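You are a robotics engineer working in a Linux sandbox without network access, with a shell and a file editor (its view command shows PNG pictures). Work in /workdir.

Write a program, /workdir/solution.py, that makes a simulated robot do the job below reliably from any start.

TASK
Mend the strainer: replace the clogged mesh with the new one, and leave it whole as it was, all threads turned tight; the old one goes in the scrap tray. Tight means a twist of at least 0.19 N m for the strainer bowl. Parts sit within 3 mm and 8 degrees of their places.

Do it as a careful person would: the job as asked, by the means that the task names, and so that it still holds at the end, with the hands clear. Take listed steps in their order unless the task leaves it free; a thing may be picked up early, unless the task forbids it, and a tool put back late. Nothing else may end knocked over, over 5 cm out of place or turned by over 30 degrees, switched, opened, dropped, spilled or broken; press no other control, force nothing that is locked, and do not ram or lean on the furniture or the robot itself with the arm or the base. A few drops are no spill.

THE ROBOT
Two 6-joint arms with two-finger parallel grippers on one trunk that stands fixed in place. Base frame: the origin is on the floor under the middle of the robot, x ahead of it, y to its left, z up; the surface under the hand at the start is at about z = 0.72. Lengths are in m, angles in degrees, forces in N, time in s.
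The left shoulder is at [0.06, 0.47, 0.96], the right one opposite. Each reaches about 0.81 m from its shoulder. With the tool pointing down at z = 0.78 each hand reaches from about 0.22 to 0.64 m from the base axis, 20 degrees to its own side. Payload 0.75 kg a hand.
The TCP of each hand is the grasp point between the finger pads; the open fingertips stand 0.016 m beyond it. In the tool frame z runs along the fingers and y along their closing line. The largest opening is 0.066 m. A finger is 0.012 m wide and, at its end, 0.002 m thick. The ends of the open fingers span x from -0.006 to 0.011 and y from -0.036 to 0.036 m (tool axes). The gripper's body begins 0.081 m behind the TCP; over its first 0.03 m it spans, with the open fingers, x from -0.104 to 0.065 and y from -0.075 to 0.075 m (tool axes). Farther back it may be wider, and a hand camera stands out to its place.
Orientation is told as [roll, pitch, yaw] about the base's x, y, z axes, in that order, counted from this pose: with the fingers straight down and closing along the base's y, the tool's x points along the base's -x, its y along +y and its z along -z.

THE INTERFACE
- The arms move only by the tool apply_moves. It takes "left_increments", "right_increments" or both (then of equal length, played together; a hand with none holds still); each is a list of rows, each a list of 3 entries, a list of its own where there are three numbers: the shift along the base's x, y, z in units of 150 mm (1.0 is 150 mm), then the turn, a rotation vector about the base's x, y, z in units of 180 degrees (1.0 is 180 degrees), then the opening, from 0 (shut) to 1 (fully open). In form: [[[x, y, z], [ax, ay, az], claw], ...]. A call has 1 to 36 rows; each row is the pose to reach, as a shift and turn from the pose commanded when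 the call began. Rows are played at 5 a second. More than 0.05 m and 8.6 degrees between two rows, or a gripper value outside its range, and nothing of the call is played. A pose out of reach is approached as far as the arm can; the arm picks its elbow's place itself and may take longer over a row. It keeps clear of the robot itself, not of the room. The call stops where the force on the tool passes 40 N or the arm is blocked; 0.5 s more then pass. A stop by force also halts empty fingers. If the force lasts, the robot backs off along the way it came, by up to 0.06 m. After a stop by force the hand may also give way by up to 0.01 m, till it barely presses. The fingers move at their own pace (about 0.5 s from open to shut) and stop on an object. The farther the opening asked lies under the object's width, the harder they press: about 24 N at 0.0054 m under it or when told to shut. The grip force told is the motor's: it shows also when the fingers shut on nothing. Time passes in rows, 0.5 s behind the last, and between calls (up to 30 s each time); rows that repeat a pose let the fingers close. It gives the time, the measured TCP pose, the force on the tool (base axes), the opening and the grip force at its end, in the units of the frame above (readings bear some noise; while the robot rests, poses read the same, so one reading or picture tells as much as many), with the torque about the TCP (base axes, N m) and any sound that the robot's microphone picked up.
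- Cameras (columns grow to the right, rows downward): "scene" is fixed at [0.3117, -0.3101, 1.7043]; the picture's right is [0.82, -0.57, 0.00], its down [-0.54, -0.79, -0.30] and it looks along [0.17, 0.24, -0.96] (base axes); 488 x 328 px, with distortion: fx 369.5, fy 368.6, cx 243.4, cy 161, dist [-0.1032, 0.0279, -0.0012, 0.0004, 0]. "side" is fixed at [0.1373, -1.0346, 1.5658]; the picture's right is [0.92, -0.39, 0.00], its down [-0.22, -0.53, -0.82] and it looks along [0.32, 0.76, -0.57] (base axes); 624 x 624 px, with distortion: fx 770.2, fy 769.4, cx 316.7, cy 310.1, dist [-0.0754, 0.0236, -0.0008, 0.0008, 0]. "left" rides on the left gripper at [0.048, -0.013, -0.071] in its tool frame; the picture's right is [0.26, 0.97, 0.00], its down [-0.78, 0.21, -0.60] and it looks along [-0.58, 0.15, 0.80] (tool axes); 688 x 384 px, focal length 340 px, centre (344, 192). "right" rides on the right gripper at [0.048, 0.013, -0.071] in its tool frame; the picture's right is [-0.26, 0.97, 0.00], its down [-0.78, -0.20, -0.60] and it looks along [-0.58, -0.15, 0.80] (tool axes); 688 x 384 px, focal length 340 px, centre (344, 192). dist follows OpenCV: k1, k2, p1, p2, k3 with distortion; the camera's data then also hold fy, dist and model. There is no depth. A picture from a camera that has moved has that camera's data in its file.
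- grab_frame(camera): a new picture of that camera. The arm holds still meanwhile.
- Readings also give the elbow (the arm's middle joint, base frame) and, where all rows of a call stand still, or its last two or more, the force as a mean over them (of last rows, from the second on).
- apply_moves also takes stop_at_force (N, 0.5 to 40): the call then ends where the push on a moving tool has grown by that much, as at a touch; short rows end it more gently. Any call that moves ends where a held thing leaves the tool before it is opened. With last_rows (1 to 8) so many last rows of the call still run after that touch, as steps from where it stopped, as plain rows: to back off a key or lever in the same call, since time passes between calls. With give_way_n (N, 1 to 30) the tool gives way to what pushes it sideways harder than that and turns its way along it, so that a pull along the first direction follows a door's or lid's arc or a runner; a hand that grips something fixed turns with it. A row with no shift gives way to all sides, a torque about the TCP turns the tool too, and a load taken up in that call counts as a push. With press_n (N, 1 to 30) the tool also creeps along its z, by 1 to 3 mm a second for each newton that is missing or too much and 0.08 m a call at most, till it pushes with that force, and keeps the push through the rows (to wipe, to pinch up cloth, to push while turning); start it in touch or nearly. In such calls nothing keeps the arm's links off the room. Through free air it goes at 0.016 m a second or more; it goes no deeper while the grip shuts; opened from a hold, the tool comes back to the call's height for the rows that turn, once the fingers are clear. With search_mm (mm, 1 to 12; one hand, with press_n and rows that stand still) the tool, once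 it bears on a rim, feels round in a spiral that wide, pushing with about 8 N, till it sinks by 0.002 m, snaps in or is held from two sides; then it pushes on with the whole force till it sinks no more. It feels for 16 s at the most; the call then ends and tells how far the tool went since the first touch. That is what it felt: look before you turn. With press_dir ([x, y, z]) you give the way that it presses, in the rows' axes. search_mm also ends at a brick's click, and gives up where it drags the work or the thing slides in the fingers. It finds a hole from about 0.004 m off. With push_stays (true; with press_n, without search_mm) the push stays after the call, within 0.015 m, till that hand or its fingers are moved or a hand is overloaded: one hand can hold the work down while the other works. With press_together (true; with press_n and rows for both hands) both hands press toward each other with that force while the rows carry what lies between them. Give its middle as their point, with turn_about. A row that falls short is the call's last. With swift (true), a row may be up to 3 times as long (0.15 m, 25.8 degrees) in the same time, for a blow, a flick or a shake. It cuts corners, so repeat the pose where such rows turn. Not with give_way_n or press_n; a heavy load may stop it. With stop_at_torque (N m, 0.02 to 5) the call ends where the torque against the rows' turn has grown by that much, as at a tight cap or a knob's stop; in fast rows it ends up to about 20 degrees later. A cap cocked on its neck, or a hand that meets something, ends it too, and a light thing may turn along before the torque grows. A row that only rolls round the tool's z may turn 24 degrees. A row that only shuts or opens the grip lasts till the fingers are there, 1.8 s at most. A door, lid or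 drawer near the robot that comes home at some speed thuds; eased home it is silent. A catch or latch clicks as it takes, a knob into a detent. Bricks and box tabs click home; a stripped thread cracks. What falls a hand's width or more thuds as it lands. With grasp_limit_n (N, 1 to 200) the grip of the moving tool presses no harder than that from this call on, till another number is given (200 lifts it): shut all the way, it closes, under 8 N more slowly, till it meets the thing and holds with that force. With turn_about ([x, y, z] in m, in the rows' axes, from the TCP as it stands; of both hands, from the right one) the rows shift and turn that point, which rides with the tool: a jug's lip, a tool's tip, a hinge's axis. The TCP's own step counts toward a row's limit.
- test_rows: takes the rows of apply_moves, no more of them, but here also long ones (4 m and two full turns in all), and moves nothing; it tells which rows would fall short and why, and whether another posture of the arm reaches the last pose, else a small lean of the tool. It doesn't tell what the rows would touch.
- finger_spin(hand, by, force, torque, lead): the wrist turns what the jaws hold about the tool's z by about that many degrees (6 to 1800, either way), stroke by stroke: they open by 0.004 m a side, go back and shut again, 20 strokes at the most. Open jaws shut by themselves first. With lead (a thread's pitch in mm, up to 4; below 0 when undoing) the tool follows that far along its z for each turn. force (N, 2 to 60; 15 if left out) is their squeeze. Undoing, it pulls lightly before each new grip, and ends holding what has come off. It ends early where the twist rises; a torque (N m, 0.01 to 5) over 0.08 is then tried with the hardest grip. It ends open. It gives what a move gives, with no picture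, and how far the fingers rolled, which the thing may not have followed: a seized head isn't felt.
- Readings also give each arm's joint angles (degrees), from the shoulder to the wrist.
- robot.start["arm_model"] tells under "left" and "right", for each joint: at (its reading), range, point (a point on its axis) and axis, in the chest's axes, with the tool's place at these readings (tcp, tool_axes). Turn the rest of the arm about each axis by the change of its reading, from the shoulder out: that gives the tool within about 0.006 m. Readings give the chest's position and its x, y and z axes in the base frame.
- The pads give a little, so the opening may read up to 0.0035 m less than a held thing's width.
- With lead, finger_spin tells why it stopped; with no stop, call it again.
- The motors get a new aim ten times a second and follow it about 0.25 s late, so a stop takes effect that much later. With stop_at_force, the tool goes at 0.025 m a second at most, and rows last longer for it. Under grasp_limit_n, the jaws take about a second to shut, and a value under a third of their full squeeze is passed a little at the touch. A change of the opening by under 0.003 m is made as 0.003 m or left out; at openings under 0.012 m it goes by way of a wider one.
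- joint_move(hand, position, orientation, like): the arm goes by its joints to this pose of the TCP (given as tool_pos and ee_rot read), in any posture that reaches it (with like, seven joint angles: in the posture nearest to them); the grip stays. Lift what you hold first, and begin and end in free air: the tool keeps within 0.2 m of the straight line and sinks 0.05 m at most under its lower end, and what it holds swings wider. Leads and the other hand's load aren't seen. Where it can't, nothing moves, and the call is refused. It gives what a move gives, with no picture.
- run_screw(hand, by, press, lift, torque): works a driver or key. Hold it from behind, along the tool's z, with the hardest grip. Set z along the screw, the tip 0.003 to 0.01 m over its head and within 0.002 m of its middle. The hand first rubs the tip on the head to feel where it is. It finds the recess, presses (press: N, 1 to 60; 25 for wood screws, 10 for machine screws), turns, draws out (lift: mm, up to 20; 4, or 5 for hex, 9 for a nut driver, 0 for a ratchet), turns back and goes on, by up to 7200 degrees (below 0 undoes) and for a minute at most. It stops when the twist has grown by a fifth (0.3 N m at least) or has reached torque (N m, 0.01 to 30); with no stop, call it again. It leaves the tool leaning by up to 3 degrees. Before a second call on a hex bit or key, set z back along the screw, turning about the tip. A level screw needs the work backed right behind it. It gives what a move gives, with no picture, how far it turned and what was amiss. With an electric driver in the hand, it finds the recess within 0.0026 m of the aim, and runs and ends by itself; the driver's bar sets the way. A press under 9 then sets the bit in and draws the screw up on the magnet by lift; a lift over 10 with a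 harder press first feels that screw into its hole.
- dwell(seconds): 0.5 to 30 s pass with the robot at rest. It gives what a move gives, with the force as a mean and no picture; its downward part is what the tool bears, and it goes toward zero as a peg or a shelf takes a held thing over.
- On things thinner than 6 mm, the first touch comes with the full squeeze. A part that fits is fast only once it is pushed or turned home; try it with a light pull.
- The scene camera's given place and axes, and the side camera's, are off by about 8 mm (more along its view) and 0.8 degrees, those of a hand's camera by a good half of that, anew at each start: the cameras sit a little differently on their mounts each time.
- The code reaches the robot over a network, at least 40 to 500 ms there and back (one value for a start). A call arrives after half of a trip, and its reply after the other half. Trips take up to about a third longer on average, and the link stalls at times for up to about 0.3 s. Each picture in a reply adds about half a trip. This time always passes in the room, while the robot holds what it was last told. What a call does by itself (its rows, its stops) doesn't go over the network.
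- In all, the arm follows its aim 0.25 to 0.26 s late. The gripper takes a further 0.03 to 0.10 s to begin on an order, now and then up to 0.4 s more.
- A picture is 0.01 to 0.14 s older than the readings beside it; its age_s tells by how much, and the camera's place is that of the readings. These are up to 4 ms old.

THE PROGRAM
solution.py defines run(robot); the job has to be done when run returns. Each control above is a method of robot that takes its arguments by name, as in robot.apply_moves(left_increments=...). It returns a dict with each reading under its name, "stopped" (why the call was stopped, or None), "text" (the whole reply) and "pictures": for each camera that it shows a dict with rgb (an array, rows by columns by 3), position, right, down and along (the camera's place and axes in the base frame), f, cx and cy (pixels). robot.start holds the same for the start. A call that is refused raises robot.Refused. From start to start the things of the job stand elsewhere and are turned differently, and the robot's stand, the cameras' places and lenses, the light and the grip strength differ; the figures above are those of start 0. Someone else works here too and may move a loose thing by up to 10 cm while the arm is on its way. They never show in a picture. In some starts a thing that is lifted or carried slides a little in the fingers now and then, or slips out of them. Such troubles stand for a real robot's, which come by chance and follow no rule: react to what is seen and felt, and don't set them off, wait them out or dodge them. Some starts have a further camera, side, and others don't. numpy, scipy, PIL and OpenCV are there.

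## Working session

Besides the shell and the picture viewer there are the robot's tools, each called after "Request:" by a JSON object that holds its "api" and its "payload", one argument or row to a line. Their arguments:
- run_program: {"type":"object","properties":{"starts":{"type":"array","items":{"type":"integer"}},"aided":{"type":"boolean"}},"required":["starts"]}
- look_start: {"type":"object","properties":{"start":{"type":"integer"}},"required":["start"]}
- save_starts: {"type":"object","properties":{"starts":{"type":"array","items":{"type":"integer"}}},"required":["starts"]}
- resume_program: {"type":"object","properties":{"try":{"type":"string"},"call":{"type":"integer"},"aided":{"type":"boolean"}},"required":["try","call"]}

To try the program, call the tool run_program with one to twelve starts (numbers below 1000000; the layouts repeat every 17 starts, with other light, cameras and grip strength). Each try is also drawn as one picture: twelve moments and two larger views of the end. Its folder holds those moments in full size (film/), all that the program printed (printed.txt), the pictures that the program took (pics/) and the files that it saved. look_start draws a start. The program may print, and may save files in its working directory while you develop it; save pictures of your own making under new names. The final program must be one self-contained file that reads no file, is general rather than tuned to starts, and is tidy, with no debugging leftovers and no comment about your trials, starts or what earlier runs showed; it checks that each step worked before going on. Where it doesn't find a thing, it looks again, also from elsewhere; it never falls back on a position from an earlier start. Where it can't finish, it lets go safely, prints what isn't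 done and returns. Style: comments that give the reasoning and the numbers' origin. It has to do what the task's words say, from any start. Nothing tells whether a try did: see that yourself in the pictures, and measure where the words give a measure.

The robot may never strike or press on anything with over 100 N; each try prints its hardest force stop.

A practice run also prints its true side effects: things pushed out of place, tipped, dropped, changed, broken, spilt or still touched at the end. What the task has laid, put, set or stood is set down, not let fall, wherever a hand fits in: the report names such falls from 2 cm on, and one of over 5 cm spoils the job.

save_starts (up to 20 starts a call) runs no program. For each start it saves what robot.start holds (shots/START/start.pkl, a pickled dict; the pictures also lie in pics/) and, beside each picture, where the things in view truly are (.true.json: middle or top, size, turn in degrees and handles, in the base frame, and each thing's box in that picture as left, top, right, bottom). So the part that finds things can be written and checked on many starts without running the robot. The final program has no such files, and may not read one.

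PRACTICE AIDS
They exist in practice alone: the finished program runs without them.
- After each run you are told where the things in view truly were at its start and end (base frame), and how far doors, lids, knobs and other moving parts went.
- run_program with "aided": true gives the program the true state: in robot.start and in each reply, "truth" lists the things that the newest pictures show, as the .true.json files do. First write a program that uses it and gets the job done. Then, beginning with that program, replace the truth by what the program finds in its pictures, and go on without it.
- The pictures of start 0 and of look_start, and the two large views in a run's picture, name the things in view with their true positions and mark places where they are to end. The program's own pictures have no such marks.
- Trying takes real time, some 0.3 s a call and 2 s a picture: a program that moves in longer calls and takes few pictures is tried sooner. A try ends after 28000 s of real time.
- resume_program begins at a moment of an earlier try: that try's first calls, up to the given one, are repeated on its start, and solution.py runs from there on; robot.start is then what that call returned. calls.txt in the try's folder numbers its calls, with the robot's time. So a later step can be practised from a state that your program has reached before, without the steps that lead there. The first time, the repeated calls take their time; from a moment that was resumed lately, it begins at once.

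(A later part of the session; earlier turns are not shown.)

```bash
cd /workdir; cat src/d_arm.py
```

```text
# ---------------------------------------------------------------- an arm

JOINTS = [0, 1, 3, 4, 5, 6]      # the readings' third joint is a dummy
FULL_OPENING = 0.066
# The joints' ranges less a few degrees; the wrist's bend also keeps 15 degrees from straight.
LOWEST, HIGHEST = np.radians([-170, -100, 6, -168, 15, -168]), np.radians([170, 66, 170, 168, 122, 168])
# Shoulder to wrist: at ease, at most for work, and in passing. Toward the full 0.606 m the arm
# gets stiff and jerky.
EASY_REACH, WRIST_REACH, LONGEST_REACH = 0.555, 0.585, 0.596
# A joint rests behind its command by its sag plus its friction. Both (degrees; waist, shoulder,
# elbow, three of the wrist) were measured moving either way, with the hand 0.5 m out, and so
# was the lag per N m.
SAG = np.radians([0, -1.1, -0.3, 0, 0, 0])
LAG_RISING = np.radians([0.13, 0.82, 0.48, 0.15, 0.15, 0.2])
LAG_FALLING = np.radians([-0.13, -1.35, -0.62, -0.15, -0.15, -0.2])
LAG_DOUBT = np.radians([0.12, 0.45, 0.35, 0.15, 0.2, 0.2])
LAG_PER_TORQUE = np.radians([0.5, 0.68, 0.6])
# Spread of the errors between motor readings and the true pose: six joint zeros (2 to 6 degrees
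# at the hand in all), the hand on its flange, the board as first seen from afar, and the stand
# on the board (x, y, yaw).
ERROR_SPREAD = np.r_[[0.015] * 3, [0.045] * 3, [0.002] * 3, [0.006] * 3,
                     0.014, 0.014, 0.004, 0.005, 0.005, 0.02, 0.002, 0.002, 0.02]
UPSET_SPREAD = np.r_[[0.0] * 6, [0.003] * 3, [0.008] * 3, 0.005, 0.005, 0, 0, 0, 0.02, 0.015, 0.015, 0.15]
FLANGE, KIT, STAND = slice(6, 12), slice(12, 18), slice(18, 21)


class Arm:
    """One arm, steered in the kit frame by the true pose that its own camera tells."""

    def __init__(self, robot, name):
        self.robot, self.name, self.side = robot, name, 1 if name == "left" else -1
        start, model = robot.start, robot.start["arm_model"][name]
        chest = frame(start["chest position"], np.array(start["chest axes"]).T)
        self.zero = np.radians(model["at"])[JOINTS]
        self.joint_axes = unit(np.array(model["axis"])[JOINTS] @ chest[:3, :3].T)
        self.joint_points = apply(chest, np.array(model["point"])[JOINTS])
        self.zero_pose = chest @ frame(model["tcp"], Rotation.from_matrix(np.array(model["tool_axes"]).T).as_matrix())
        self.into_kit = np.eye(4)
        self.errors, self.covariance = np.zeros(len(ERROR_SPREAD)), np.diag(ERROR_SPREAD ** 2)
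        self.claw, self.last_look, self.astray = 1.0, None, True
        self.sag, self.rising, self.falling = SAG, LAG_RISING, LAG_FALLING
        self.take_reading(start)
        picture = start["pictures"][name]
        self.given_mount = np.linalg.inv(self.read_pose(start)) @ View.given_pose(picture)
        self.mount, self.mount_share, self.wood = self.given_mount, 0.0, View(picture).wood
        self.find_mount(picture)

    # ---- kinematics

    def chain(self, angles):
        """The tool's pose in the base frame, and the joints' axes and points, at these angles."""
        axes, points, moved = np.empty((6, 3)), np.empty((6, 3)), np.eye(4)
        for i in range(6):
            axes[i], points[i] = moved[:3, :3] @ self.joint_axes[i], apply(moved, self.joint_points[i])
            turn = rotation(axes[i] * (angles[i] - self.zero[i]))
            moved = frame(points[i] - turn @ points[i], turn) @ moved
        return moved @ self.zero_pose, axes, points

    def solve(self, pose, angles, damping=1e-3):
        """The joint angles for a base-frame pose, searched from the given ones."""
        for _ in range(40):
            now, axes, points = self.chain(angles)
            jacobian = np.c_[np.cross(axes, now[:3, 3] - points), axes].T
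            step = np.linalg.solve(jacobian.T @ jacobian + damping ** 2 * np.eye(6), jacobian.T @ gap(now, pose))
            angles = angles + step * min(1, 0.2 / (np.abs(step).max() + 1e-12))
            if np.abs(step).max() < 1e-4:
                break
        return angles

    def true_pose(self, angles, errors=None):
        errors = self.errors if errors is None else errors
        return twist(errors[KIT]) @ self.into_kit @ self.chain(angles + errors[:6])[0] @ twist(errors[FLANGE])

    def angles_for(self, pose, angles):
        outer = np.linalg.inv(twist(self.errors[KIT]) @ self.into_kit)
        flange = outer @ pose @ np.linalg.inv(twist(self.errors[FLANGE]))
        return self.solve(flange, angles + self.errors[:6]) - self.errors[:6]

    @property
    def pose(self):
        return self.true_pose(self.angles)

    @property
    def shoulder(self):
        return apply(twist(self.errors[KIT]) @ self.into_kit, self.joint_points[1])

    def heading(self, point):
        away = (point - self.shoulder)[:2]
        return np.degrees(np.arctan2(away[1], away[0]))

    def roll(self, pose):
        """How far the hand is turned about the upright, counted from its heading."""
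        return wrapped(np.degrees(np.arctan2(-pose[0, 1], pose[1, 1])) - self.heading(self.wrist(pose)))

    def wrist(self, pose):
        return apply(pose @ np.linalg.inv(self.zero_pose @ twist(self.errors[FLANGE])), self.joint_points[4])

    def stretch(self, pose):
        return np.linalg.norm(self.wrist(pose) - self.shoulder)

    def drawn_in(self, pose, reach=WRIST_REACH):
        """The pose, moved toward the shoulder as far as it takes to reach it."""
        while self.stretch(pose) > reach:
            pose = shifted(pose, 0.002 * unit((self.shoulder - self.wrist(pose)) * [1, 1, 0]))
        return pose

    def posture(self, pose):
        """The joint angles for a pose, with the elbow up and the wrist bent down."""
        heading = self.heading(self.wrist(pose)) - np.degrees(rotvec(self.into_kit[:3, :3])[2])
        return self.angles_for(pose, np.radians([-self.side * heading, 30, 50, 0, 90, self.side * self.roll(pose)]))

    def reaches(self, pose):
        if self.stretch(pose) > WRIST_REACH:
            return False
        angles = self.posture(pose)
        return ((LOWEST < angles) & (angles < HIGHEST)).all() and np.abs(gap(self.true_pose(angles), pose)).max() < 1e-3

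    # ---- readings

    def read_pose(self, reply):
        axes = Rotation.from_euler("xyz", reply[self.name + "_ee_rot"], degrees=True).as_matrix()
        return frame(reply[self.name + "_tool_pos"], axes @ tool_axes(0))

    def take_reading(self, reply, aim=None):
        """Note a reply. `aim` holds the joint angles last commanded; after a stop they are reckoned."""
        self.reply = reply
        rounded = np.radians(reply[self.name + "_joint angles"])[JOINTS]
        self.angles = self.solve(self.read_pose(reply), rounded, damping=0.02)
        self.opening = reply[self.name + "_gripper_width"]
        self.force = np.array(reply.get(self.name + "_mean force", reply[self.name + "_contact_force"]))
        # In free air the force is only what the first three motors spend on friction.
        _, axes, points = self.chain(self.angles)
        self.torques = -np.cross(axes[:3], points[4] - points[:3]) @ self.force
        reckoned = self.angles + self.sag * self.burden(self.angles) + np.r_[LAG_PER_TORQUE * self.torques, 0, 0, 0]
        self.aim = reckoned if aim is None else aim
        return reply

    # ---- moving

    def burden(self, angles):
        """Factors on the joints' sag and friction: the shoulder's grow with the hand's lever."""
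        lever = np.linalg.norm((self.chain(angles)[0][:3, 3] - self.joint_points[1])[:2])
        return np.array([1, max(lever, 0.1) / 0.5, 1, 1, 1, 1])

    def play(self, aims, **options):
        """Command these joint angles, one set a row."""
        for first in range(0, len(aims), 36):
            origin, batch = self.chain(self.aim)[0], aims[first:first + 36]
            steps = [gap(origin, self.chain(aim)[0]) for aim in batch]
            rows = [[list(step[:3] / 0.15), list(step[3:] / np.pi), self.claw] for step in steps]
            reply = self.robot.apply_moves(**{self.name + "_increments": rows}, **options)
            # After a stop, or a row out of reach, the robot's commanded pose is not the one aimed at.
            cut_short = bool(reply["stopped"]) or "out of reach" in reply["text"]
            self.take_reading(reply, None if cut_short else batch[-1])
            self.astray |= cut_short
            if reply["stopped"]:
                break
        return reply

    def follow(self, poses, free=True, **options):
        """Go through these true poses, one a row, each joint led by its lag."""
        angles, way, aims = self.angles, np.zeros(6), [self.aim]
        lag = self.sag + np.clip((self.aim - angles) / self.burden(angles) - self.sag, self.falling, self.rising)
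        for pose in poses:
            goal = np.clip(self.angles_for(pose, angles), LOWEST, HIGHEST)
            # A joint that need hardly move (under 0.04 degrees) is left where it sticks.
            pull = np.clip(np.abs(goal - angles) / np.radians(0.04) - 0.5, 0, 1)
            lag = lag + pull * (self.sag + np.where(goal > angles, self.rising, self.falling) - lag)
            way = np.where(pull > 0.5, np.sign(goal - angles), way)
            angles, aim = goal, goal + lag * self.burden(goal)
            step = gap(self.chain(aims[-1])[0], self.chain(aim)[0])
            parts = int(max(np.linalg.norm(step[:3]) / 0.045, np.degrees(np.linalg.norm(step[3:])) / 8.3)) + 1
            aims += list(np.linspace(aims[-1], aim, parts + 1)[1:])
        # The rows are smoothed, since a joint that is stopped short swings on and sticks there.
        rows = aims[:1]
        while len(rows) < len(aims) or np.abs(rows[-1] - aims[-1]).max() > np.radians(0.2):
            rows.append((rows[-1] + aims[min(len(rows), len(aims) - 1)]) / 2)
        # A joint under load creeps on (0.5 mm a second), so the last rows take the lead off again.
        rest = angles + (self.sag + (self.rising + self.falling) / 2) * self.burden(angles)
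        reply = self.play(rows[1:] + aims[-1:] * 3 + [rest] * 2, **options)
        # Friction alone leaves the hand up to 0.013 m from its goal.
        if free and np.linalg.norm(gap(self.true_pose(angles), self.pose)[:3]) > 0.02:
            reply["stopped"] = reply["stopped"] or "the hand has met something"
        elif free and not self.astray:
            self.learn_lag(angles, way)
        return reply

    def learn_lag(self, goal, way):
        """After a move through free air: better what is known of the joints' friction and sag."""
        short = 0.5 * np.clip(goal - self.angles, -0.006, 0.006)
        self.rising = np.clip(self.rising + short * (way > 0), LAG_RISING - LAG_DOUBT, LAG_RISING + LAG_DOUBT)
        self.falling = np.clip(self.falling + short * (way < 0), LAG_FALLING - LAG_DOUBT, LAG_FALLING + LAG_DOUBT)
        sag = np.r_[(self.aim - self.angles)[:3] - LAG_PER_TORQUE * self.torques, 0, 0, 0] / self.burden(goal)
        self.sag = self.sag + 0.3 * np.clip(sag - self.sag, -0.008, 0.008)

    def wake(self):
        """A move by the joints, 0.02 m up, after which the commanded pose is known again."""
        pose = self.chain(self.angles_for(self.drawn_in(shifted(self.pose, 0.02 * UP)), self.angles))[0]
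        turn = Rotation.from_matrix(pose[:3, :3] @ tool_axes(0)).as_euler("xyz", degrees=True)
        reply = self.robot.joint_move(hand=self.name, position=list(pose[:3, 3]), orientation=list(turn),
                                      like=self.reply[self.name + "_joint angles"])
        self.take_reading(reply, self.solve(pose, self.angles))
        self.astray = False

    def line(self, start, end, pace):
        step = gap(start, end)
        count = int(max(np.linalg.norm(step[:3]) / pace, np.degrees(np.linalg.norm(step[3:])) / 5)) + 1
        return [nudged(start, step * k / count) for k in range(1, count + 1)]

    def move(self, *poses, pace=0.02, **options):
        path = [self.pose]
        for pose in poses:
            path += self.line(path[-1], pose, pace)
        return self.follow(path[1:], **options)

    def settle(self, pose, **options):
        """Move, and again while friction leaves the hand more than 0.8 mm off."""
        for _ in range(4):
            reply = self.move(pose, pace=0.006, **options)
            if reply["stopped"] or np.linalg.norm(gap(pose, self.pose)[:3]) < 0.0008:
                break
        return reply

    def route(self, end, rise):
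        """Poses from here to the end that keep rise(pose) at or under zero: up, over and down."""
        start, first, last = self.pose, self.angles, self.posture(end)
        length = np.linalg.norm((end - start)[:3, 3])
        shares = np.linspace(0, 1, int(max(length / 0.012, np.abs(last - first)[3:].max() / 0.12)) + 2)
        # Between the ends the hand is turned as its joints would have it, which keeps them in range.
        poses = [self.drawn_in(frame((start + share * (end - start))[:3, 3], self.true_pose(first + share * (last - first))[:3, :3]),
                               LONGEST_REACH) for share in shares]
        levels = np.array([pose[2, 3] for pose in poses])
        heights = levels + np.clip([rise(pose) for pose in poses], 0, None)
        # No dips, and slopes of 45 degrees at most, since the arm rounds corners off.
        heights = np.minimum(np.maximum.accumulate(heights), np.maximum.accumulate(heights[::-1])[::-1])
        apart = np.abs(shares - shares[:, None]) * length
        heights = (heights - np.clip(apart - 0.015, 0, None)).max(1, where=heights > levels + 1e-4, initial=0).clip(levels)
        return [self.drawn_in(shifted(pose, UP * lift), LONGEST_REACH) for pose, lift in zip(poses, heights - levels)]

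    def set_claw(self, claw):
        self.claw = claw
        return self.play([self.aim] * 3)

    # ---- seeing

    def picture(self):
        return self.robot.grab_frame(camera=self.name)["pictures"][self.name]

    def find_mount(self, picture):
        """The camera's true place on the hand (up to 15 mm off), from the open fingers' outline."""
        view = View(picture, self.given_mount)
        points, tangents = finger_edges(self.opening)
        fit = EdgeFit(view, lambda x: (lambda y: view.project(points, nudged(view.pose, y)),
                                       view.normals(points, tangents, nudged(view.pose, x)),
                                       np.full(len(points), FINGER_TO_REST)), [0.005] * 6)
        if fit.good.mean() > self.mount_share:
            self.mount, self.mount_share = nudged(view.pose, fit.x), fit.good.mean()

    def doubt_kit(self, stand, board):
        """Stand and board lie loose: after a hand has worked on them they may have slid this far."""
        self.covariance[STAND, STAND] += np.diag([stand, stand, 15 * stand]) ** 2
        self.covariance[KIT, KIT] += np.diag([board, board, 0, 0, 0, 5 * board]) ** 2

    def fit_kit(self, view, covariance):
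        """Fit the edges of board and stand; gives the fit, and the errors and their covariance after it."""
        effect = slopes(lambda e: np.r_[gap(view.pose, self.true_pose(self.angles, e) @ self.mount), e[STAND]],
                        self.errors)
        prior = effect @ covariance @ effect.T
        board = board_edges(view.pose[:3, 3])
        stand = stand_edges(apply(np.linalg.inv(level_pose(*self.errors[STAND])), view.pose[:3, 3]))

        def outline(x):
            placed = level_pose(*(self.errors[STAND] + x[6:]))
            return (np.vstack([board[0], apply(placed, stand[0])]), np.vstack([board[1], stand[1] @ placed[:3, :3].T]),
                    nudged(view.pose, x))

        def model(x):
            seen = view.shows(view.project(*outline(x)[::2]))
            return (lambda y: view.project(*outline(y)[::2])[seen], view.normals(*outline(x))[seen],
                    np.r_[board[2], stand[2]][seen])

        fit = EdgeFit(view, model, prior)
        of_stand = (fit.judges == PLATE_TO_WOOD) | (fit.judges == LABEL_TO_PLATE)
        fit.stand_hits = fit.good[of_stand].sum()
        fit.sound = fit.good.sum() >= 12 and all(fit.good[kind].mean() > 0.6 for kind in (of_stand, ~of_stand) if kind.sum() > 20)
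        gain = covariance @ effect.T @ np.linalg.inv(prior)
        return fit, self.errors + gain @ fit.x, covariance - gain @ (prior - fit.covariance) @ gain.T

    def look(self, solids):
        """Take a picture, and correct the arm's errors by the edges of board and stand in it."""
        picture = self.picture()
        if self.last_look is None:
            self.find_mount(picture)
        else:
            # What the error model leaves (about 1 mm, 0.15 degrees) changes with the posture.
            moved = min(1.0, 0.2 + np.abs(self.angles - self.last_look).max() / 0.2)
            self.covariance[FLANGE, FLANGE] += moved * np.diag([0.001] * 3 + [0.0025] * 3) ** 2
        view = View(picture, self.pose @ self.mount, self.wood)
        fingers = lambda: [apply(self.pose, finger) for finger in finger_solids(self.opening)]
        view.hide(fingers() + solids)
        view.fit, errors, covariance = self.fit_kit(view, self.covariance)
        if not view.fit.sound and len(view.fit.good) > 50:
            # Enough is in view but does not fit: something has slid, so search more widely.
            view.fit, errors, covariance = self.fit_kit(view, self.covariance + np.diag(UPSET_SPREAD ** 2))
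        if view.fit.sound:
            self.errors, self.covariance, self.last_look = errors, covariance, self.angles
            view.pose = self.pose @ self.mount
        pixels = view.project(level_grid(np.r_[BOARD[:2], BOARD_Z], BOARD[2:], 0.01))
        rgb = sample(view.image, pixels)[view.shows(pixels)]
        rgb = rgb[colour_gap(view.colours(rgb), *WOOD) < 6]
        if len(rgb) > 30:
            view.wood = self.wood = np.median(rgb, 0)
        view.hide(fingers())
        return view
```

```bash
cd /workdir; cat src/b_cam.py src/c_parts.py
```

```text
# ---------------------------------------------------------------- pictures

class View:
    """A picture with its camera's pose (columns: right, down, along)."""

    def __init__(self, picture, pose=None, wood=np.float32([180, 150, 112])):
        self.picture = picture
        self.image = picture["rgb"].astype(np.float32)
        self.focal = np.array([picture["f"], picture.get("fy", picture["f"])], float)
        self.centre = np.array([picture["cx"], picture["cy"]], float)
        self.distortion = np.array(picture.get("dist", np.zeros(5)), float)
        self.pose = self.given_pose(picture) if pose is None else pose
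        self.wood = wood
        self.hidden = np.zeros(self.image.shape[:2], bool)

    @staticmethod
    def given_pose(picture):
        axes = np.array([picture["right"], picture["down"], picture["along"]], float).T
        return frame(picture["position"], Rotation.from_matrix(axes).as_matrix())

    def project(self, points, pose=None):
        """Pixels of the points; those behind the camera or far aside land outside the picture."""
        pose = self.pose if pose is None else pose
        local = (np.asarray(points, float) - pose[:3, 3]) @ pose[:3, :3]
        flat = local[..., :2] / np.maximum(local[..., 2:], 1e-3)
        if self.distortion.any():
            k1, k2, p1, p2, k3 = self.distortion
            x, y = flat[..., 0], flat[..., 1]
            r2 = np.minimum(x * x + y * y, 1.2)
            gain = 1 + r2 * (k1 + r2 * (k2 + r2 * k3))
            flat = np.stack([x * gain + 2 * p1 * x * y + p2 * (r2 + 2 * x * x),
                             y * gain + 2 * p2 * x * y + p1 * (r2 + 2 * y * y)], -1)
        return flat * self.focal + self.centre

    def ray(self, pixels):
        flat = (np.asarray(pixels, float) - self.centre) / self.focal
        if self.distortion.any():
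            flat = cv2.undistortPoints(flat.reshape(-1, 1, 2), np.eye(3), self.distortion).reshape(flat.shape)
        return unit(np.concatenate([flat, np.ones(flat.shape[:-1] + (1,))], -1) @ self.pose[:3, :3].T)

    def on_level(self, pixels, z):
        ray, eye = self.ray(pixels), self.pose[:3, 3]
        return eye + ray * (z - eye[2]) / ray[..., 2:]

    def contains(self, pixels, margin=4):
        height, width = self.image.shape[:2]
        return ((pixels > margin) & (pixels < [width - 1 - margin, height - 1 - margin])).all(-1)

    def normals(self, points, tangents, pose=None):
        """Outward normals in the picture of an outline that runs counter-clockwise as it is seen."""
        along = unit(self.project(points + 1e-4 * tangents, pose) - self.project(points, pose))
        return along[:, ::-1] * [-1, 1]

    def colours(self, rgb):
        return np.log((rgb + 10) / (self.wood + 10))

    def answers(self, judge):
        """For 16 ways that an edge may face: how well one within 2 px of each pixel suits the judge."""
        log = self.colours(cv2.GaussianBlur(self.image, (0, 0), 0.8))
        right, down = cv2.Sobel(log, -1, 1, 0), cv2.Sobel(log, -1, 0, 1)
        slope = (right ** 2 + down ** 2).sum(2) + 1e-3
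        answers = []
        for turn in np.arange(16) * np.pi / 8:
            x, y = float(np.cos(turn)), float(np.sin(turn))
            inner, outer = (cv2.warpAffine(log, np.array([[1, 0, k * x], [0, 1, k * y]]), log.shape[1::-1]) for k in (2, -2))
            square = np.clip((((x * right + y * down) ** 2).sum(2) / slope - 0.6) / 0.25, 0, 1)
            answers.append(cv2.dilate(np.minimum(judge(inner, outer), 0.7) * square / 0.7, np.ones((5, 5))))
        return np.array(answers)

    def hide(self, solids, margin=4):
        """Leave out the pixels that these convex solids (each a cloud of points) cover."""
        mask = np.zeros(self.image.shape[:2], np.uint8)
        for solid in solids:
            solid = solid[(solid - self.pose[:3, 3]) @ self.pose[:3, 2] > 0.004]
            if len(solid):
                hull = cv2.convexHull(np.clip(self.project(solid), -2e4, 2e4).round().astype(np.int32))
                cv2.fillConvexPoly(mask, hull, 1)
        self.hidden = cv2.dilate(mask, np.ones((2 * margin + 1,) * 2, np.uint8)) > 0

    def shows(self, pixels):
        at = np.clip(pixels.round(), 0, np.array(self.hidden.shape[::-1]) - 1).astype(int)
        return self.contains(pixels) & ~self.hidden[at[..., 1], at[..., 0]]


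def sample(image, pixels):
    grid = pixels.reshape(len(pixels), -1, 2).astype(np.float32)
    values = cv2.remap(image, grid[..., 0], grid[..., 1], cv2.INTER_LINEAR, borderMode=cv2.BORDER_REPLICATE)
    return values.reshape(pixels.shape[:-1] + image.shape[2:])


# A judge rates from 0 to 1 whether the colours inside and outside of a line make the edge that
# it stands for. Colours are logarithms, less those of the board's wood, so that neither
# exposure nor colour cast shows in them.

def step_judge(step):
    """For an edge that is known by the ratio of its two colours."""
    hue, size = unit(np.array(step, np.float32)), np.linalg.norm(step)

    def judge(inner, outer):
        along = (inner - outer) @ hue
        aside = np.linalg.norm(inner - outer - along[..., None] * hue, axis=-1)
        share = np.clip(along / size, 1e-6, None)
        return np.minimum(share, share ** -1.5) * np.exp(-0.5 * (aside / (0.08 + 0.15 * np.abs(along))) ** 2)
    return judge


def colour_gap(colours, colour, spread):
    """Their squared distance from a colour (brightness, red less green, blue less green)."""
    red, green, blue = np.moveaxis(colours, -1, 0)
    return sum(((seen - middle) / unit) ** 2 for seen, middle, unit in zip((green, red - green, blue - green), colour, spread))


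def likeness(colours, colour, spread):
    return np.exp(-0.125 * colour_gap(colours, colour, spread) ** 2)


class Profiles:
    """How well each place along the normals, up to `reach` px either way, suits its edge."""

    def __init__(self, view, pixels, normals, judges, reach):
        self.reach = int(reach)
        span = np.arange(-self.reach - 4, self.reach + 5)
        across = np.arange(-2, 3)[:, None] * (normals[:, ::-1] * [1, -1])[:, None, None]
        line = pixels[:, None] + span[:, None] * normals[:, None]
        self.rgb = sample(view.image, line[:, :, None] + across).mean(2)
        log = view.colours(self.rgb)
        inner, outer = (log[:, 1:-7] + log[:, 2:-6] + log[:, 3:-5]) / 3, (log[:, 5:-3] + log[:, 6:-2] + log[:, 7:-1]) / 3
        self.steps, self.score = inner - outer, np.zeros(inner.shape[:2], np.float32)
        for judge in set(judges):
            self.score[judges == judge] = judge(inner[judges == judge], outer[judges == judge])
        self.score *= view.contains(line[:, 4:-4], 3)

    def likeliest(self, jacobian, stiffness, x):
        """The change of x that puts most edges in place, by a random search that narrows down."""
        random, pool = np.random.default_rng(0), np.zeros((1, len(x)))
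        rows, slack = np.arange(len(jacobian)), self.reach / 3
        while slack > 1:
            width = 2 * int(slack / 2) + 1
            soft = cv2.blur(cv2.dilate(np.minimum(self.score, 0.7), np.ones((1, width))), (width, 1))
            spread = np.linalg.inv(stiffness + jacobian.T @ jacobian / (len(rows) * 2 * slack ** 2))
            trials = np.vstack([pool, pool[random.integers(len(pool), size=1500)]
                                + random.normal(size=(1500, len(x))) @ np.linalg.cholesky(spread).T])
            at = np.clip(np.round(trials @ jacobian.T).astype(int) + self.reach, 0, 2 * self.reach)
            merit = soft[rows, at].mean(1) - 0.002 * (((x + trials) @ stiffness) * (x + trials)).sum(1)
            pool, slack = trials[np.argsort(-merit)[:50]], slack / 1.5
        return pool[0]

    def edges(self):
        """The offset (px) of the best edge on each normal, and its quality from 0 to 1."""
        span = np.arange(-self.reach, self.reach + 1)
        best = (self.score * np.exp(-0.5 * (span / (self.reach + 1)) ** 2)).argmax(1)
        rows, near = np.arange(len(best)), np.arange(-2, 3)
        # The fraction of a pixel comes from the centroid of the steepest part of the slope.
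        slope = np.clip(-np.einsum("ntc,nc->nt", np.gradient(self.rgb, axis=1), self.steps[rows, best]), 0, None)
        peak = best + near[slope[rows[:, None], best[:, None] + 4 + near].argmax(1)]
        mass = slope[rows[:, None], peak[:, None] + 4 + near]
        mass = np.clip(mass - 0.35 * mass[:, 2:3], 0, None) + 1e-9
        return peak - self.reach + mass @ near / mass.sum(1), self.score[rows, best]


class EdgeFit:
    """Fits the parameters x of a model to a picture's edges, under a Gaussian prior about 0.

    model(x) gives the edges that can be seen at x: a function from the parameters to their
    pixels, their outward normals and their judges. They are sought 3.5 times as far as the
    prior leaves them in doubt, and count as good to `grain` pixels. `good` tells which
    of them were found in the end.
    """

    def __init__(self, view, model, prior, grain=1.0):
        prior = np.diag(np.square(prior)) if np.ndim(prior) == 1 else prior
        stiffness = np.linalg.inv(prior)
        self.x, self.covariance, reach, rounds = np.zeros(len(prior)), prior, None, 3
        while rounds:
            pixels, normals, judges = model(self.x)
            self.normals, self.judges, self.good = normals, judges, np.zeros(len(judges), bool)
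            if len(judges) < 8:
                return
            jacobian = slopes(lambda y: (pixels(y) * normals).sum(1) / grain, self.x)
            if reach is None:
                reach = min(120, 3.5 * np.sqrt(np.percentile(((jacobian @ prior) * jacobian).sum(1), 90)))
            profiles = Profiles(view, pixels(self.x), grain * normals, judges, max(reach, 3))
            if reach > 4:
                self.x, reach = self.x + profiles.likeliest(jacobian, stiffness, self.x), reach / 4
                continue
            offset, quality = profiles.edges()
            trust, change = np.clip((quality - 0.15) / 0.35, 0, 1), np.zeros(len(prior))
            for scale in (3, 2, 1.5, 1, 1):
                weight = trust / (1 + ((jacobian @ change - offset) / scale) ** 2) ** 2
                information = jacobian.T @ (jacobian * weight[:, None]) + stiffness
                change = np.linalg.solve(information, jacobian.T @ (weight * offset) - stiffness @ self.x)
            self.debug = pixels(self.x + change), weight
            self.x, self.covariance = self.x + change, np.linalg.inv(information)
            self.good, rounds = weight > 0.25, rounds - 1


# ---------------------------------------------------------------- the loose parts
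# A part's frame has its origin in the middle of its foot and z along its axis.

GLASS = (-0.75, -0.2, 0.22), (1.0, 0.5, 0.5)
COLLAR = (0.0045, 0.017)                # the heights between which the bowl's collar sits


def colour_judge(colour, spread):
    """For the outline of a part of known colour, before whatever lies behind it."""
    def judge(inner, outer):
        contrast = np.linalg.norm(inner - outer, axis=-1)
        return likeness(inner, colour, spread) * contrast / (contrast + 0.15)
    return judge


def bore_judge(colour, spread):
    """For the mouth of a tube: dark inside, with the tube's own colour around it."""
    def judge(inner, outer):
        darker = np.clip((outer - inner).mean(-1) - 0.15, 0, None)
        return likeness(outer, colour, spread) * darker / (darker + 0.15)
    return judge


def daylight_judge(inner, outer):
    """For an opening at the far end of a dark bore."""
    brighter = np.clip((inner - outer).mean(-1) - 0.15, 0, None)
    return (outer[..., 1] < -0.6) * brighter / (brighter + 0.15)


def glass_judge(inner, outer):
    """Glass draws what lies behind it toward its own grey-green; the bowl's collar is plainly dark."""
    nearer = np.sqrt(colour_gap(outer, *GLASS)) - np.sqrt(colour_gap(inner, *GLASS))
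    darker = np.clip((outer - inner).mean(-1) - 0.1, 0, None) * (inner[..., 1] < -0.7)
    return np.maximum(np.clip(nearer - 0.03, 0, None) / (np.abs(nearer) + 0.1), darker / (darker + 0.25))


def collar_judge(inner, outer):
    """For the far side of that collar, which shows through the glass."""
    darker = np.clip((outer - inner).mean(-1) - 0.05, 0, None)
    return darker / (darker + 0.15)


def pierces(eye, points, radius, bottom, top):
    """Whether the rays from the eye through the points meet an upright cylinder."""
    ray = points - eye
    ends = (np.array([[bottom], [top]]) - eye[2]) / ray[:, 2]
    nearest = np.clip(-(ray[:, :2] @ eye[:2]) / (ray[:, :2] ** 2).sum(1), ends.min(0), ends.max(0))
    return np.linalg.norm(eye[:2] + nearest[:, None] * ray[:, :2], axis=1) < radius


class Part:
    """A round part: its shape, its look, how it is held and where it sits in the strainer.

    stack: its cylinders (radius, bottom, top). holds: (height of the pads, width) when it stands
    and when it lies. seat: the height of its foot when it is in, and as it begins to enter.
    tilts: the angles at which it can lie.
    """

    def __init__(self, name, stack, holds, seat, colour=None, bore=0.0, tilts=(90,)):
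        self.name, self.stack, self.holds, self.bore = name, stack, holds, bore
        self.seat, self.rim = seat
        self.radius, self.height = max(piece[0] for piece in stack), stack[-1][2]
        self.steady = np.degrees(np.arctan(2 * stack[0][0] / self.height))     # the tilt at which it falls over
        self.cloud = np.vstack([cylinder(*piece) for piece in stack])
        self.judge = colour_judge(*colour) if colour else glass_judge
        self.bore_judge = bore_judge(*colour) if bore else None
        # A plain cylinder looks the same end for end, but its length calls for finer steps.
        self.rests = [(0, 0)] + [(tilt, yaw) for tilt in tilts
                                 for yaw in (range(0, 180, 10) if len(stack) == 1 else range(0, 360, 30))]

    def middle(self, pose):
        return apply(pose, UP * self.height / 2)

    def posed(self, middle, tilt, yaw):
        axes = rotation(UP * np.radians(yaw)) @ rotation([0, np.radians(tilt), 0])
        return frame(middle - axes[:, 2] * self.height / 2, axes)

    def resting(self, spot, tilt, yaw):
        """The pose in which it touches the ground, with its middle over this spot of it."""
        pose = self.posed(spot, tilt, yaw)
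        return shifted(pose, UP * (spot[2] - apply(pose, self.cloud)[:, 2].min()))

    def edges(self, eye, count, held=False):
        """Points, tangents and judges of the outline seen from the eye, `count` to a full circle."""
        circle, distance = ring(1, 0, count), np.hypot(*eye[:2])
        around = np.cross(UP, circle)
        points, tangents, judges = [], [], []
        for piece in self.stack:
            radius, bottom, top = piece
            front, lines, ways = circle @ eye > radius, [], []
            for z, outward in ((bottom, -1), (top, 1)):
                rim = front != ((eye[2] - z) * outward > 0)
                lines.append(radius * circle[rim] + z * UP)
                ways.append(around[rim])
            length = (top - bottom) * distance / np.linalg.norm(eye - UP * top)
            steps = int(length * count / (2 * np.pi * radius) + 0.5) * (distance > radius)
            for turn in np.arctan2(eye[1], eye[0]) + np.array([-1, 1]) * np.arccos(min(1, radius / distance)):
                heights = bottom + (top - bottom) * (np.arange(steps) + 0.5) / max(steps, 1)
                lines.append([radius * np.cos(turn), radius * np.sin(turn), 0] + np.outer(heights, UP))
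                ways.append(np.tile(UP, (steps, 1)))
            lines, ways = np.vstack(lines), np.vstack(ways)
            ways *= np.sign((np.cross(lines - eye, ways) * (lines - UP * (bottom + top) / 2)).sum(1))[:, None]
            bare = np.ones(len(lines), bool)
            for other in set(self.stack) - {piece}:
                bare &= ~pierces(eye, lines, *other)
            points.append(lines[bare])
            tangents.append(ways[bare])
            judges += [self.judge] * bare.sum()
        for z, outward in ((0, -1), (self.height, 1)):
            if self.bore and unit(eye - z * UP)[2] * outward > 0.5:
                points.append(self.bore * circle + z * UP)
                tangents.append(outward * around)
                judges += [self.bore_judge] * count
                if held:
                    # The far mouth, seen through the near one, tells where a held tube points.
                    far = self.bore * circle + (self.height - z) * UP
                    through = pierces(eye, far, 0.9 * self.bore, z, z)
                    points.append(far[through])
                    tangents.append(outward * around[through])
                    judges += [daylight_judge] * through.sum()
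        if held and self.judge is glass_judge:
            far = circle @ eye < 0
            for z, outward in zip(COLLAR, (-1, 1)):
                points.append(self.radius * circle[far] + z * UP)
                tangents.append(outward * around[far])
                judges += [collar_judge] * far.sum()
        return np.vstack(points), np.vstack(tangents), np.array(judges)

    def fit(self, view, placed, prior, floor=0.0, held=False):
        """Fit the pose placed(x) to the part's outline in the view; below `floor` it is sunk in."""
        eye = view.pose[:3, 3]

        def model(x):
            pose = placed(x)
            points, tangents, judges = self.edges(apply(np.linalg.inv(pose), eye), 48, held)
            outer = apply(pose, points)
            pixels = view.project(outer)
            # What is nearer to the camera than 0.065 m stands in front of the fingers.
            near = (np.linalg.norm(outer - eye, axis=1) < 0.065) | (judges == daylight_judge)
            seen = (view.shows(pixels) | near & view.contains(pixels)) & (outer[:, 2] > floor)
            normals = view.normals(outer, tangents @ pose[:3, :3].T)
            return lambda y: view.project(apply(placed(y), points[seen])), normals[seen], judges[seen]

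        # Facets and chamfers make an outline unsure by 1/45 of its radius, nearby more than a pixel.
        top = apply(placed(np.zeros(len(prior))), UP * self.height)
        fit = EdgeFit(view, model, prior, max(1.0, self.radius / 45 * view.focal[0] / np.linalg.norm(top - eye)))
        fit.pose, fit.share = placed(fit.x), fit.good.sum() / max(len(fit.good), 20)
        # The merit is the share of the outline found. Its worst side counts extra, since a
        # corner or a strip of something else matches on two sides only.
        whole = len(self.edges(apply(np.linalg.inv(fit.pose), eye), 48)[0])
        sides = [fit.good[side].mean() for side in ring(1, 0, 8)[:, :2] @ fit.normals.T > 0.7 if side.sum() > 4]
        fit.merit = 0.7 * fit.good.sum() / max(len(fit.good), 0.6 * whole) + 0.3 * min(sides, default=0)
        return fit

    def track(self, view, pose, doubt, floor=0.0):
        """Fit the part near a pose at which it rests; `doubt` holds the spread across, up and in angle."""
        ways = np.array([0.4 * pose[:3, 1], UP]) if abs(pose[2, 2]) < 0.9 else 0.03 * np.eye(3)[:2]
        return self.fit(view, lambda x: shifted(turned(pose, x[3:] @ ways, self.middle(pose)), x[:3]),
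                        np.array(doubt)[[0, 0, 1, 2, 2]], floor)

    def right_way_round(self, view, pose):
        """A lying bowl's outline is the same end for end, but its foot wears a dark collar."""
        if self.judge is not glass_judge or pose[2, 2] > 0.9:
            return pose
        eye = apply(np.linalg.inv(pose), view.pose[:3, 3])
        front = ring(self.radius, 0)[np.argsort(-ring(1, 0) @ eye)[:5]]
        pixels = view.project(apply(pose, [front + UP * 0.006, front + UP * (self.height - 0.006)]))
        foot, top = np.median(view.colours(sample(view.image, pixels))[..., 1], 1)
        foot_seen, top_seen = view.shows(pixels).all(1)
        swap = top < foot - 0.4 if foot_seen and top_seen else top < -1.2 if top_seen else foot_seen and foot > -0.9
        return turned(pose, np.pi * pose[:3, 1], self.middle(pose)) if swap else pose

    def search(self, view, ground, rests):
        """Fits of the part anywhere in the view, in one of these rests on ground(), the best first."""
        answers = {judge: view.answers(judge) for judge in (self.judge, self.bore_judge) if judge}
        # The outline is worked out once for a cell of 32 px, and slid over it in steps of 4 px.
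        shifts = np.stack(np.meshgrid(*[np.arange(-14, 16, 4)] * 2), -1).reshape(-1, 1, 2)
        cells = np.stack(np.meshgrid(*[np.arange(16, size, 32) for size in view.hidden.shape[::-1]]), -1).reshape(-1, 2)
        cells = cells[(view.ray(cells)[:, 2] < -0.4) & view.shows(cells + shifts).any(0)]
        guesses = []
        for tilt, yaw in rests:
            rise = self.middle(self.resting(np.zeros(3), tilt, yaw))[2]
            spots = view.on_level(cells, BOARD_Z + rise)
            on_table = within(TABLE, np.eye(4), spots)
            for cell, level in zip(cells[on_table], ground(spots[on_table]) + rise):
                pose = self.posed(view.on_level(cell, level), tilt, yaw)
                points, tangents, judges = self.edges(apply(np.linalg.inv(pose), view.pose[:3, 3]), 24)
                normals = view.normals(apply(pose, points), tangents @ pose[:3, :3].T)
                way = np.round(np.arctan2(normals[:, 1], normals[:, 0]) * 8 / np.pi).astype(int) % 16
                pixels = view.project(apply(pose, points)) + shifts
                shown = view.shows(pixels)
                x, y = np.where(shown[..., None], pixels.round(), 0).astype(int).transpose(2, 0, 1)
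                found = sum(answer[way, y, x] * (judges == judge) for judge, answer in answers.items())
                score = (found * shown).sum(1) / np.maximum(shown.sum(1), 0.7 * len(points))
                guesses.append((score.max(), view.on_level(cell + shifts[score.argmax(), 0], level), tilt, yaw))
        guesses.sort(key=lambda guess: -guess[0])
        fits = []
        for tilt in {tilt for tilt, _ in rests}:
            for score, middle, _, yaw in [guess for guess in guesses if guess[2] == tilt][:10 if tilt else 4]:
                fit = self.track(view, self.resting(np.r_[middle[:2], ground(middle)], tilt, yaw), (0.003, 0.002, 0.15))
                fit.merit, fit.pose = (2 * fit.merit + score) / 3, self.right_way_round(view, fit.pose)
                fits.append(fit)
        return sorted(fits, key=lambda fit: -fit.merit)


MESH = dict(stack=((0.0144, 0.0, 0.0658),), holds=((0.034, 0.0277),) * 2, seat=(0.782, NECK_Z), bore=0.0118)
OLD_MESH = Part("clogged mesh", colour=((-0.8, 0.3, -0.15), (0.5, 0.18, 0.25)), **MESH)
NEW_MESH = Part("new mesh", colour=((-0.25, -0.13, 0.24), (0.55, 0.08, 0.1)), **MESH)
# The plug is held by its knob, and by its flange when it lies.
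PLUG = Part("plug", ((0.0115, 0.0, 0.0087), (0.0159, 0.0087, 0.0108), (0.007, 0.0108, 0.025)),
            ((0.022, 0.0136), (0.0098, 0.031)), (0.840, 0.848), ((-0.45, -0.47, 0.68), (0.6, 0.23, 0.2)), tilts=(58, 122))
# The bowl's seat is where it rests on its thread; three turns of 2 mm take it down from there.
BOWL = Part("bowl", ((0.0245, 0.0, 0.0884),), ((0.052, 0.0482),) * 2, (0.7925, NECK_Z))
PITCH, BOWL_TIGHT_Z = 0.002, 0.7865
```

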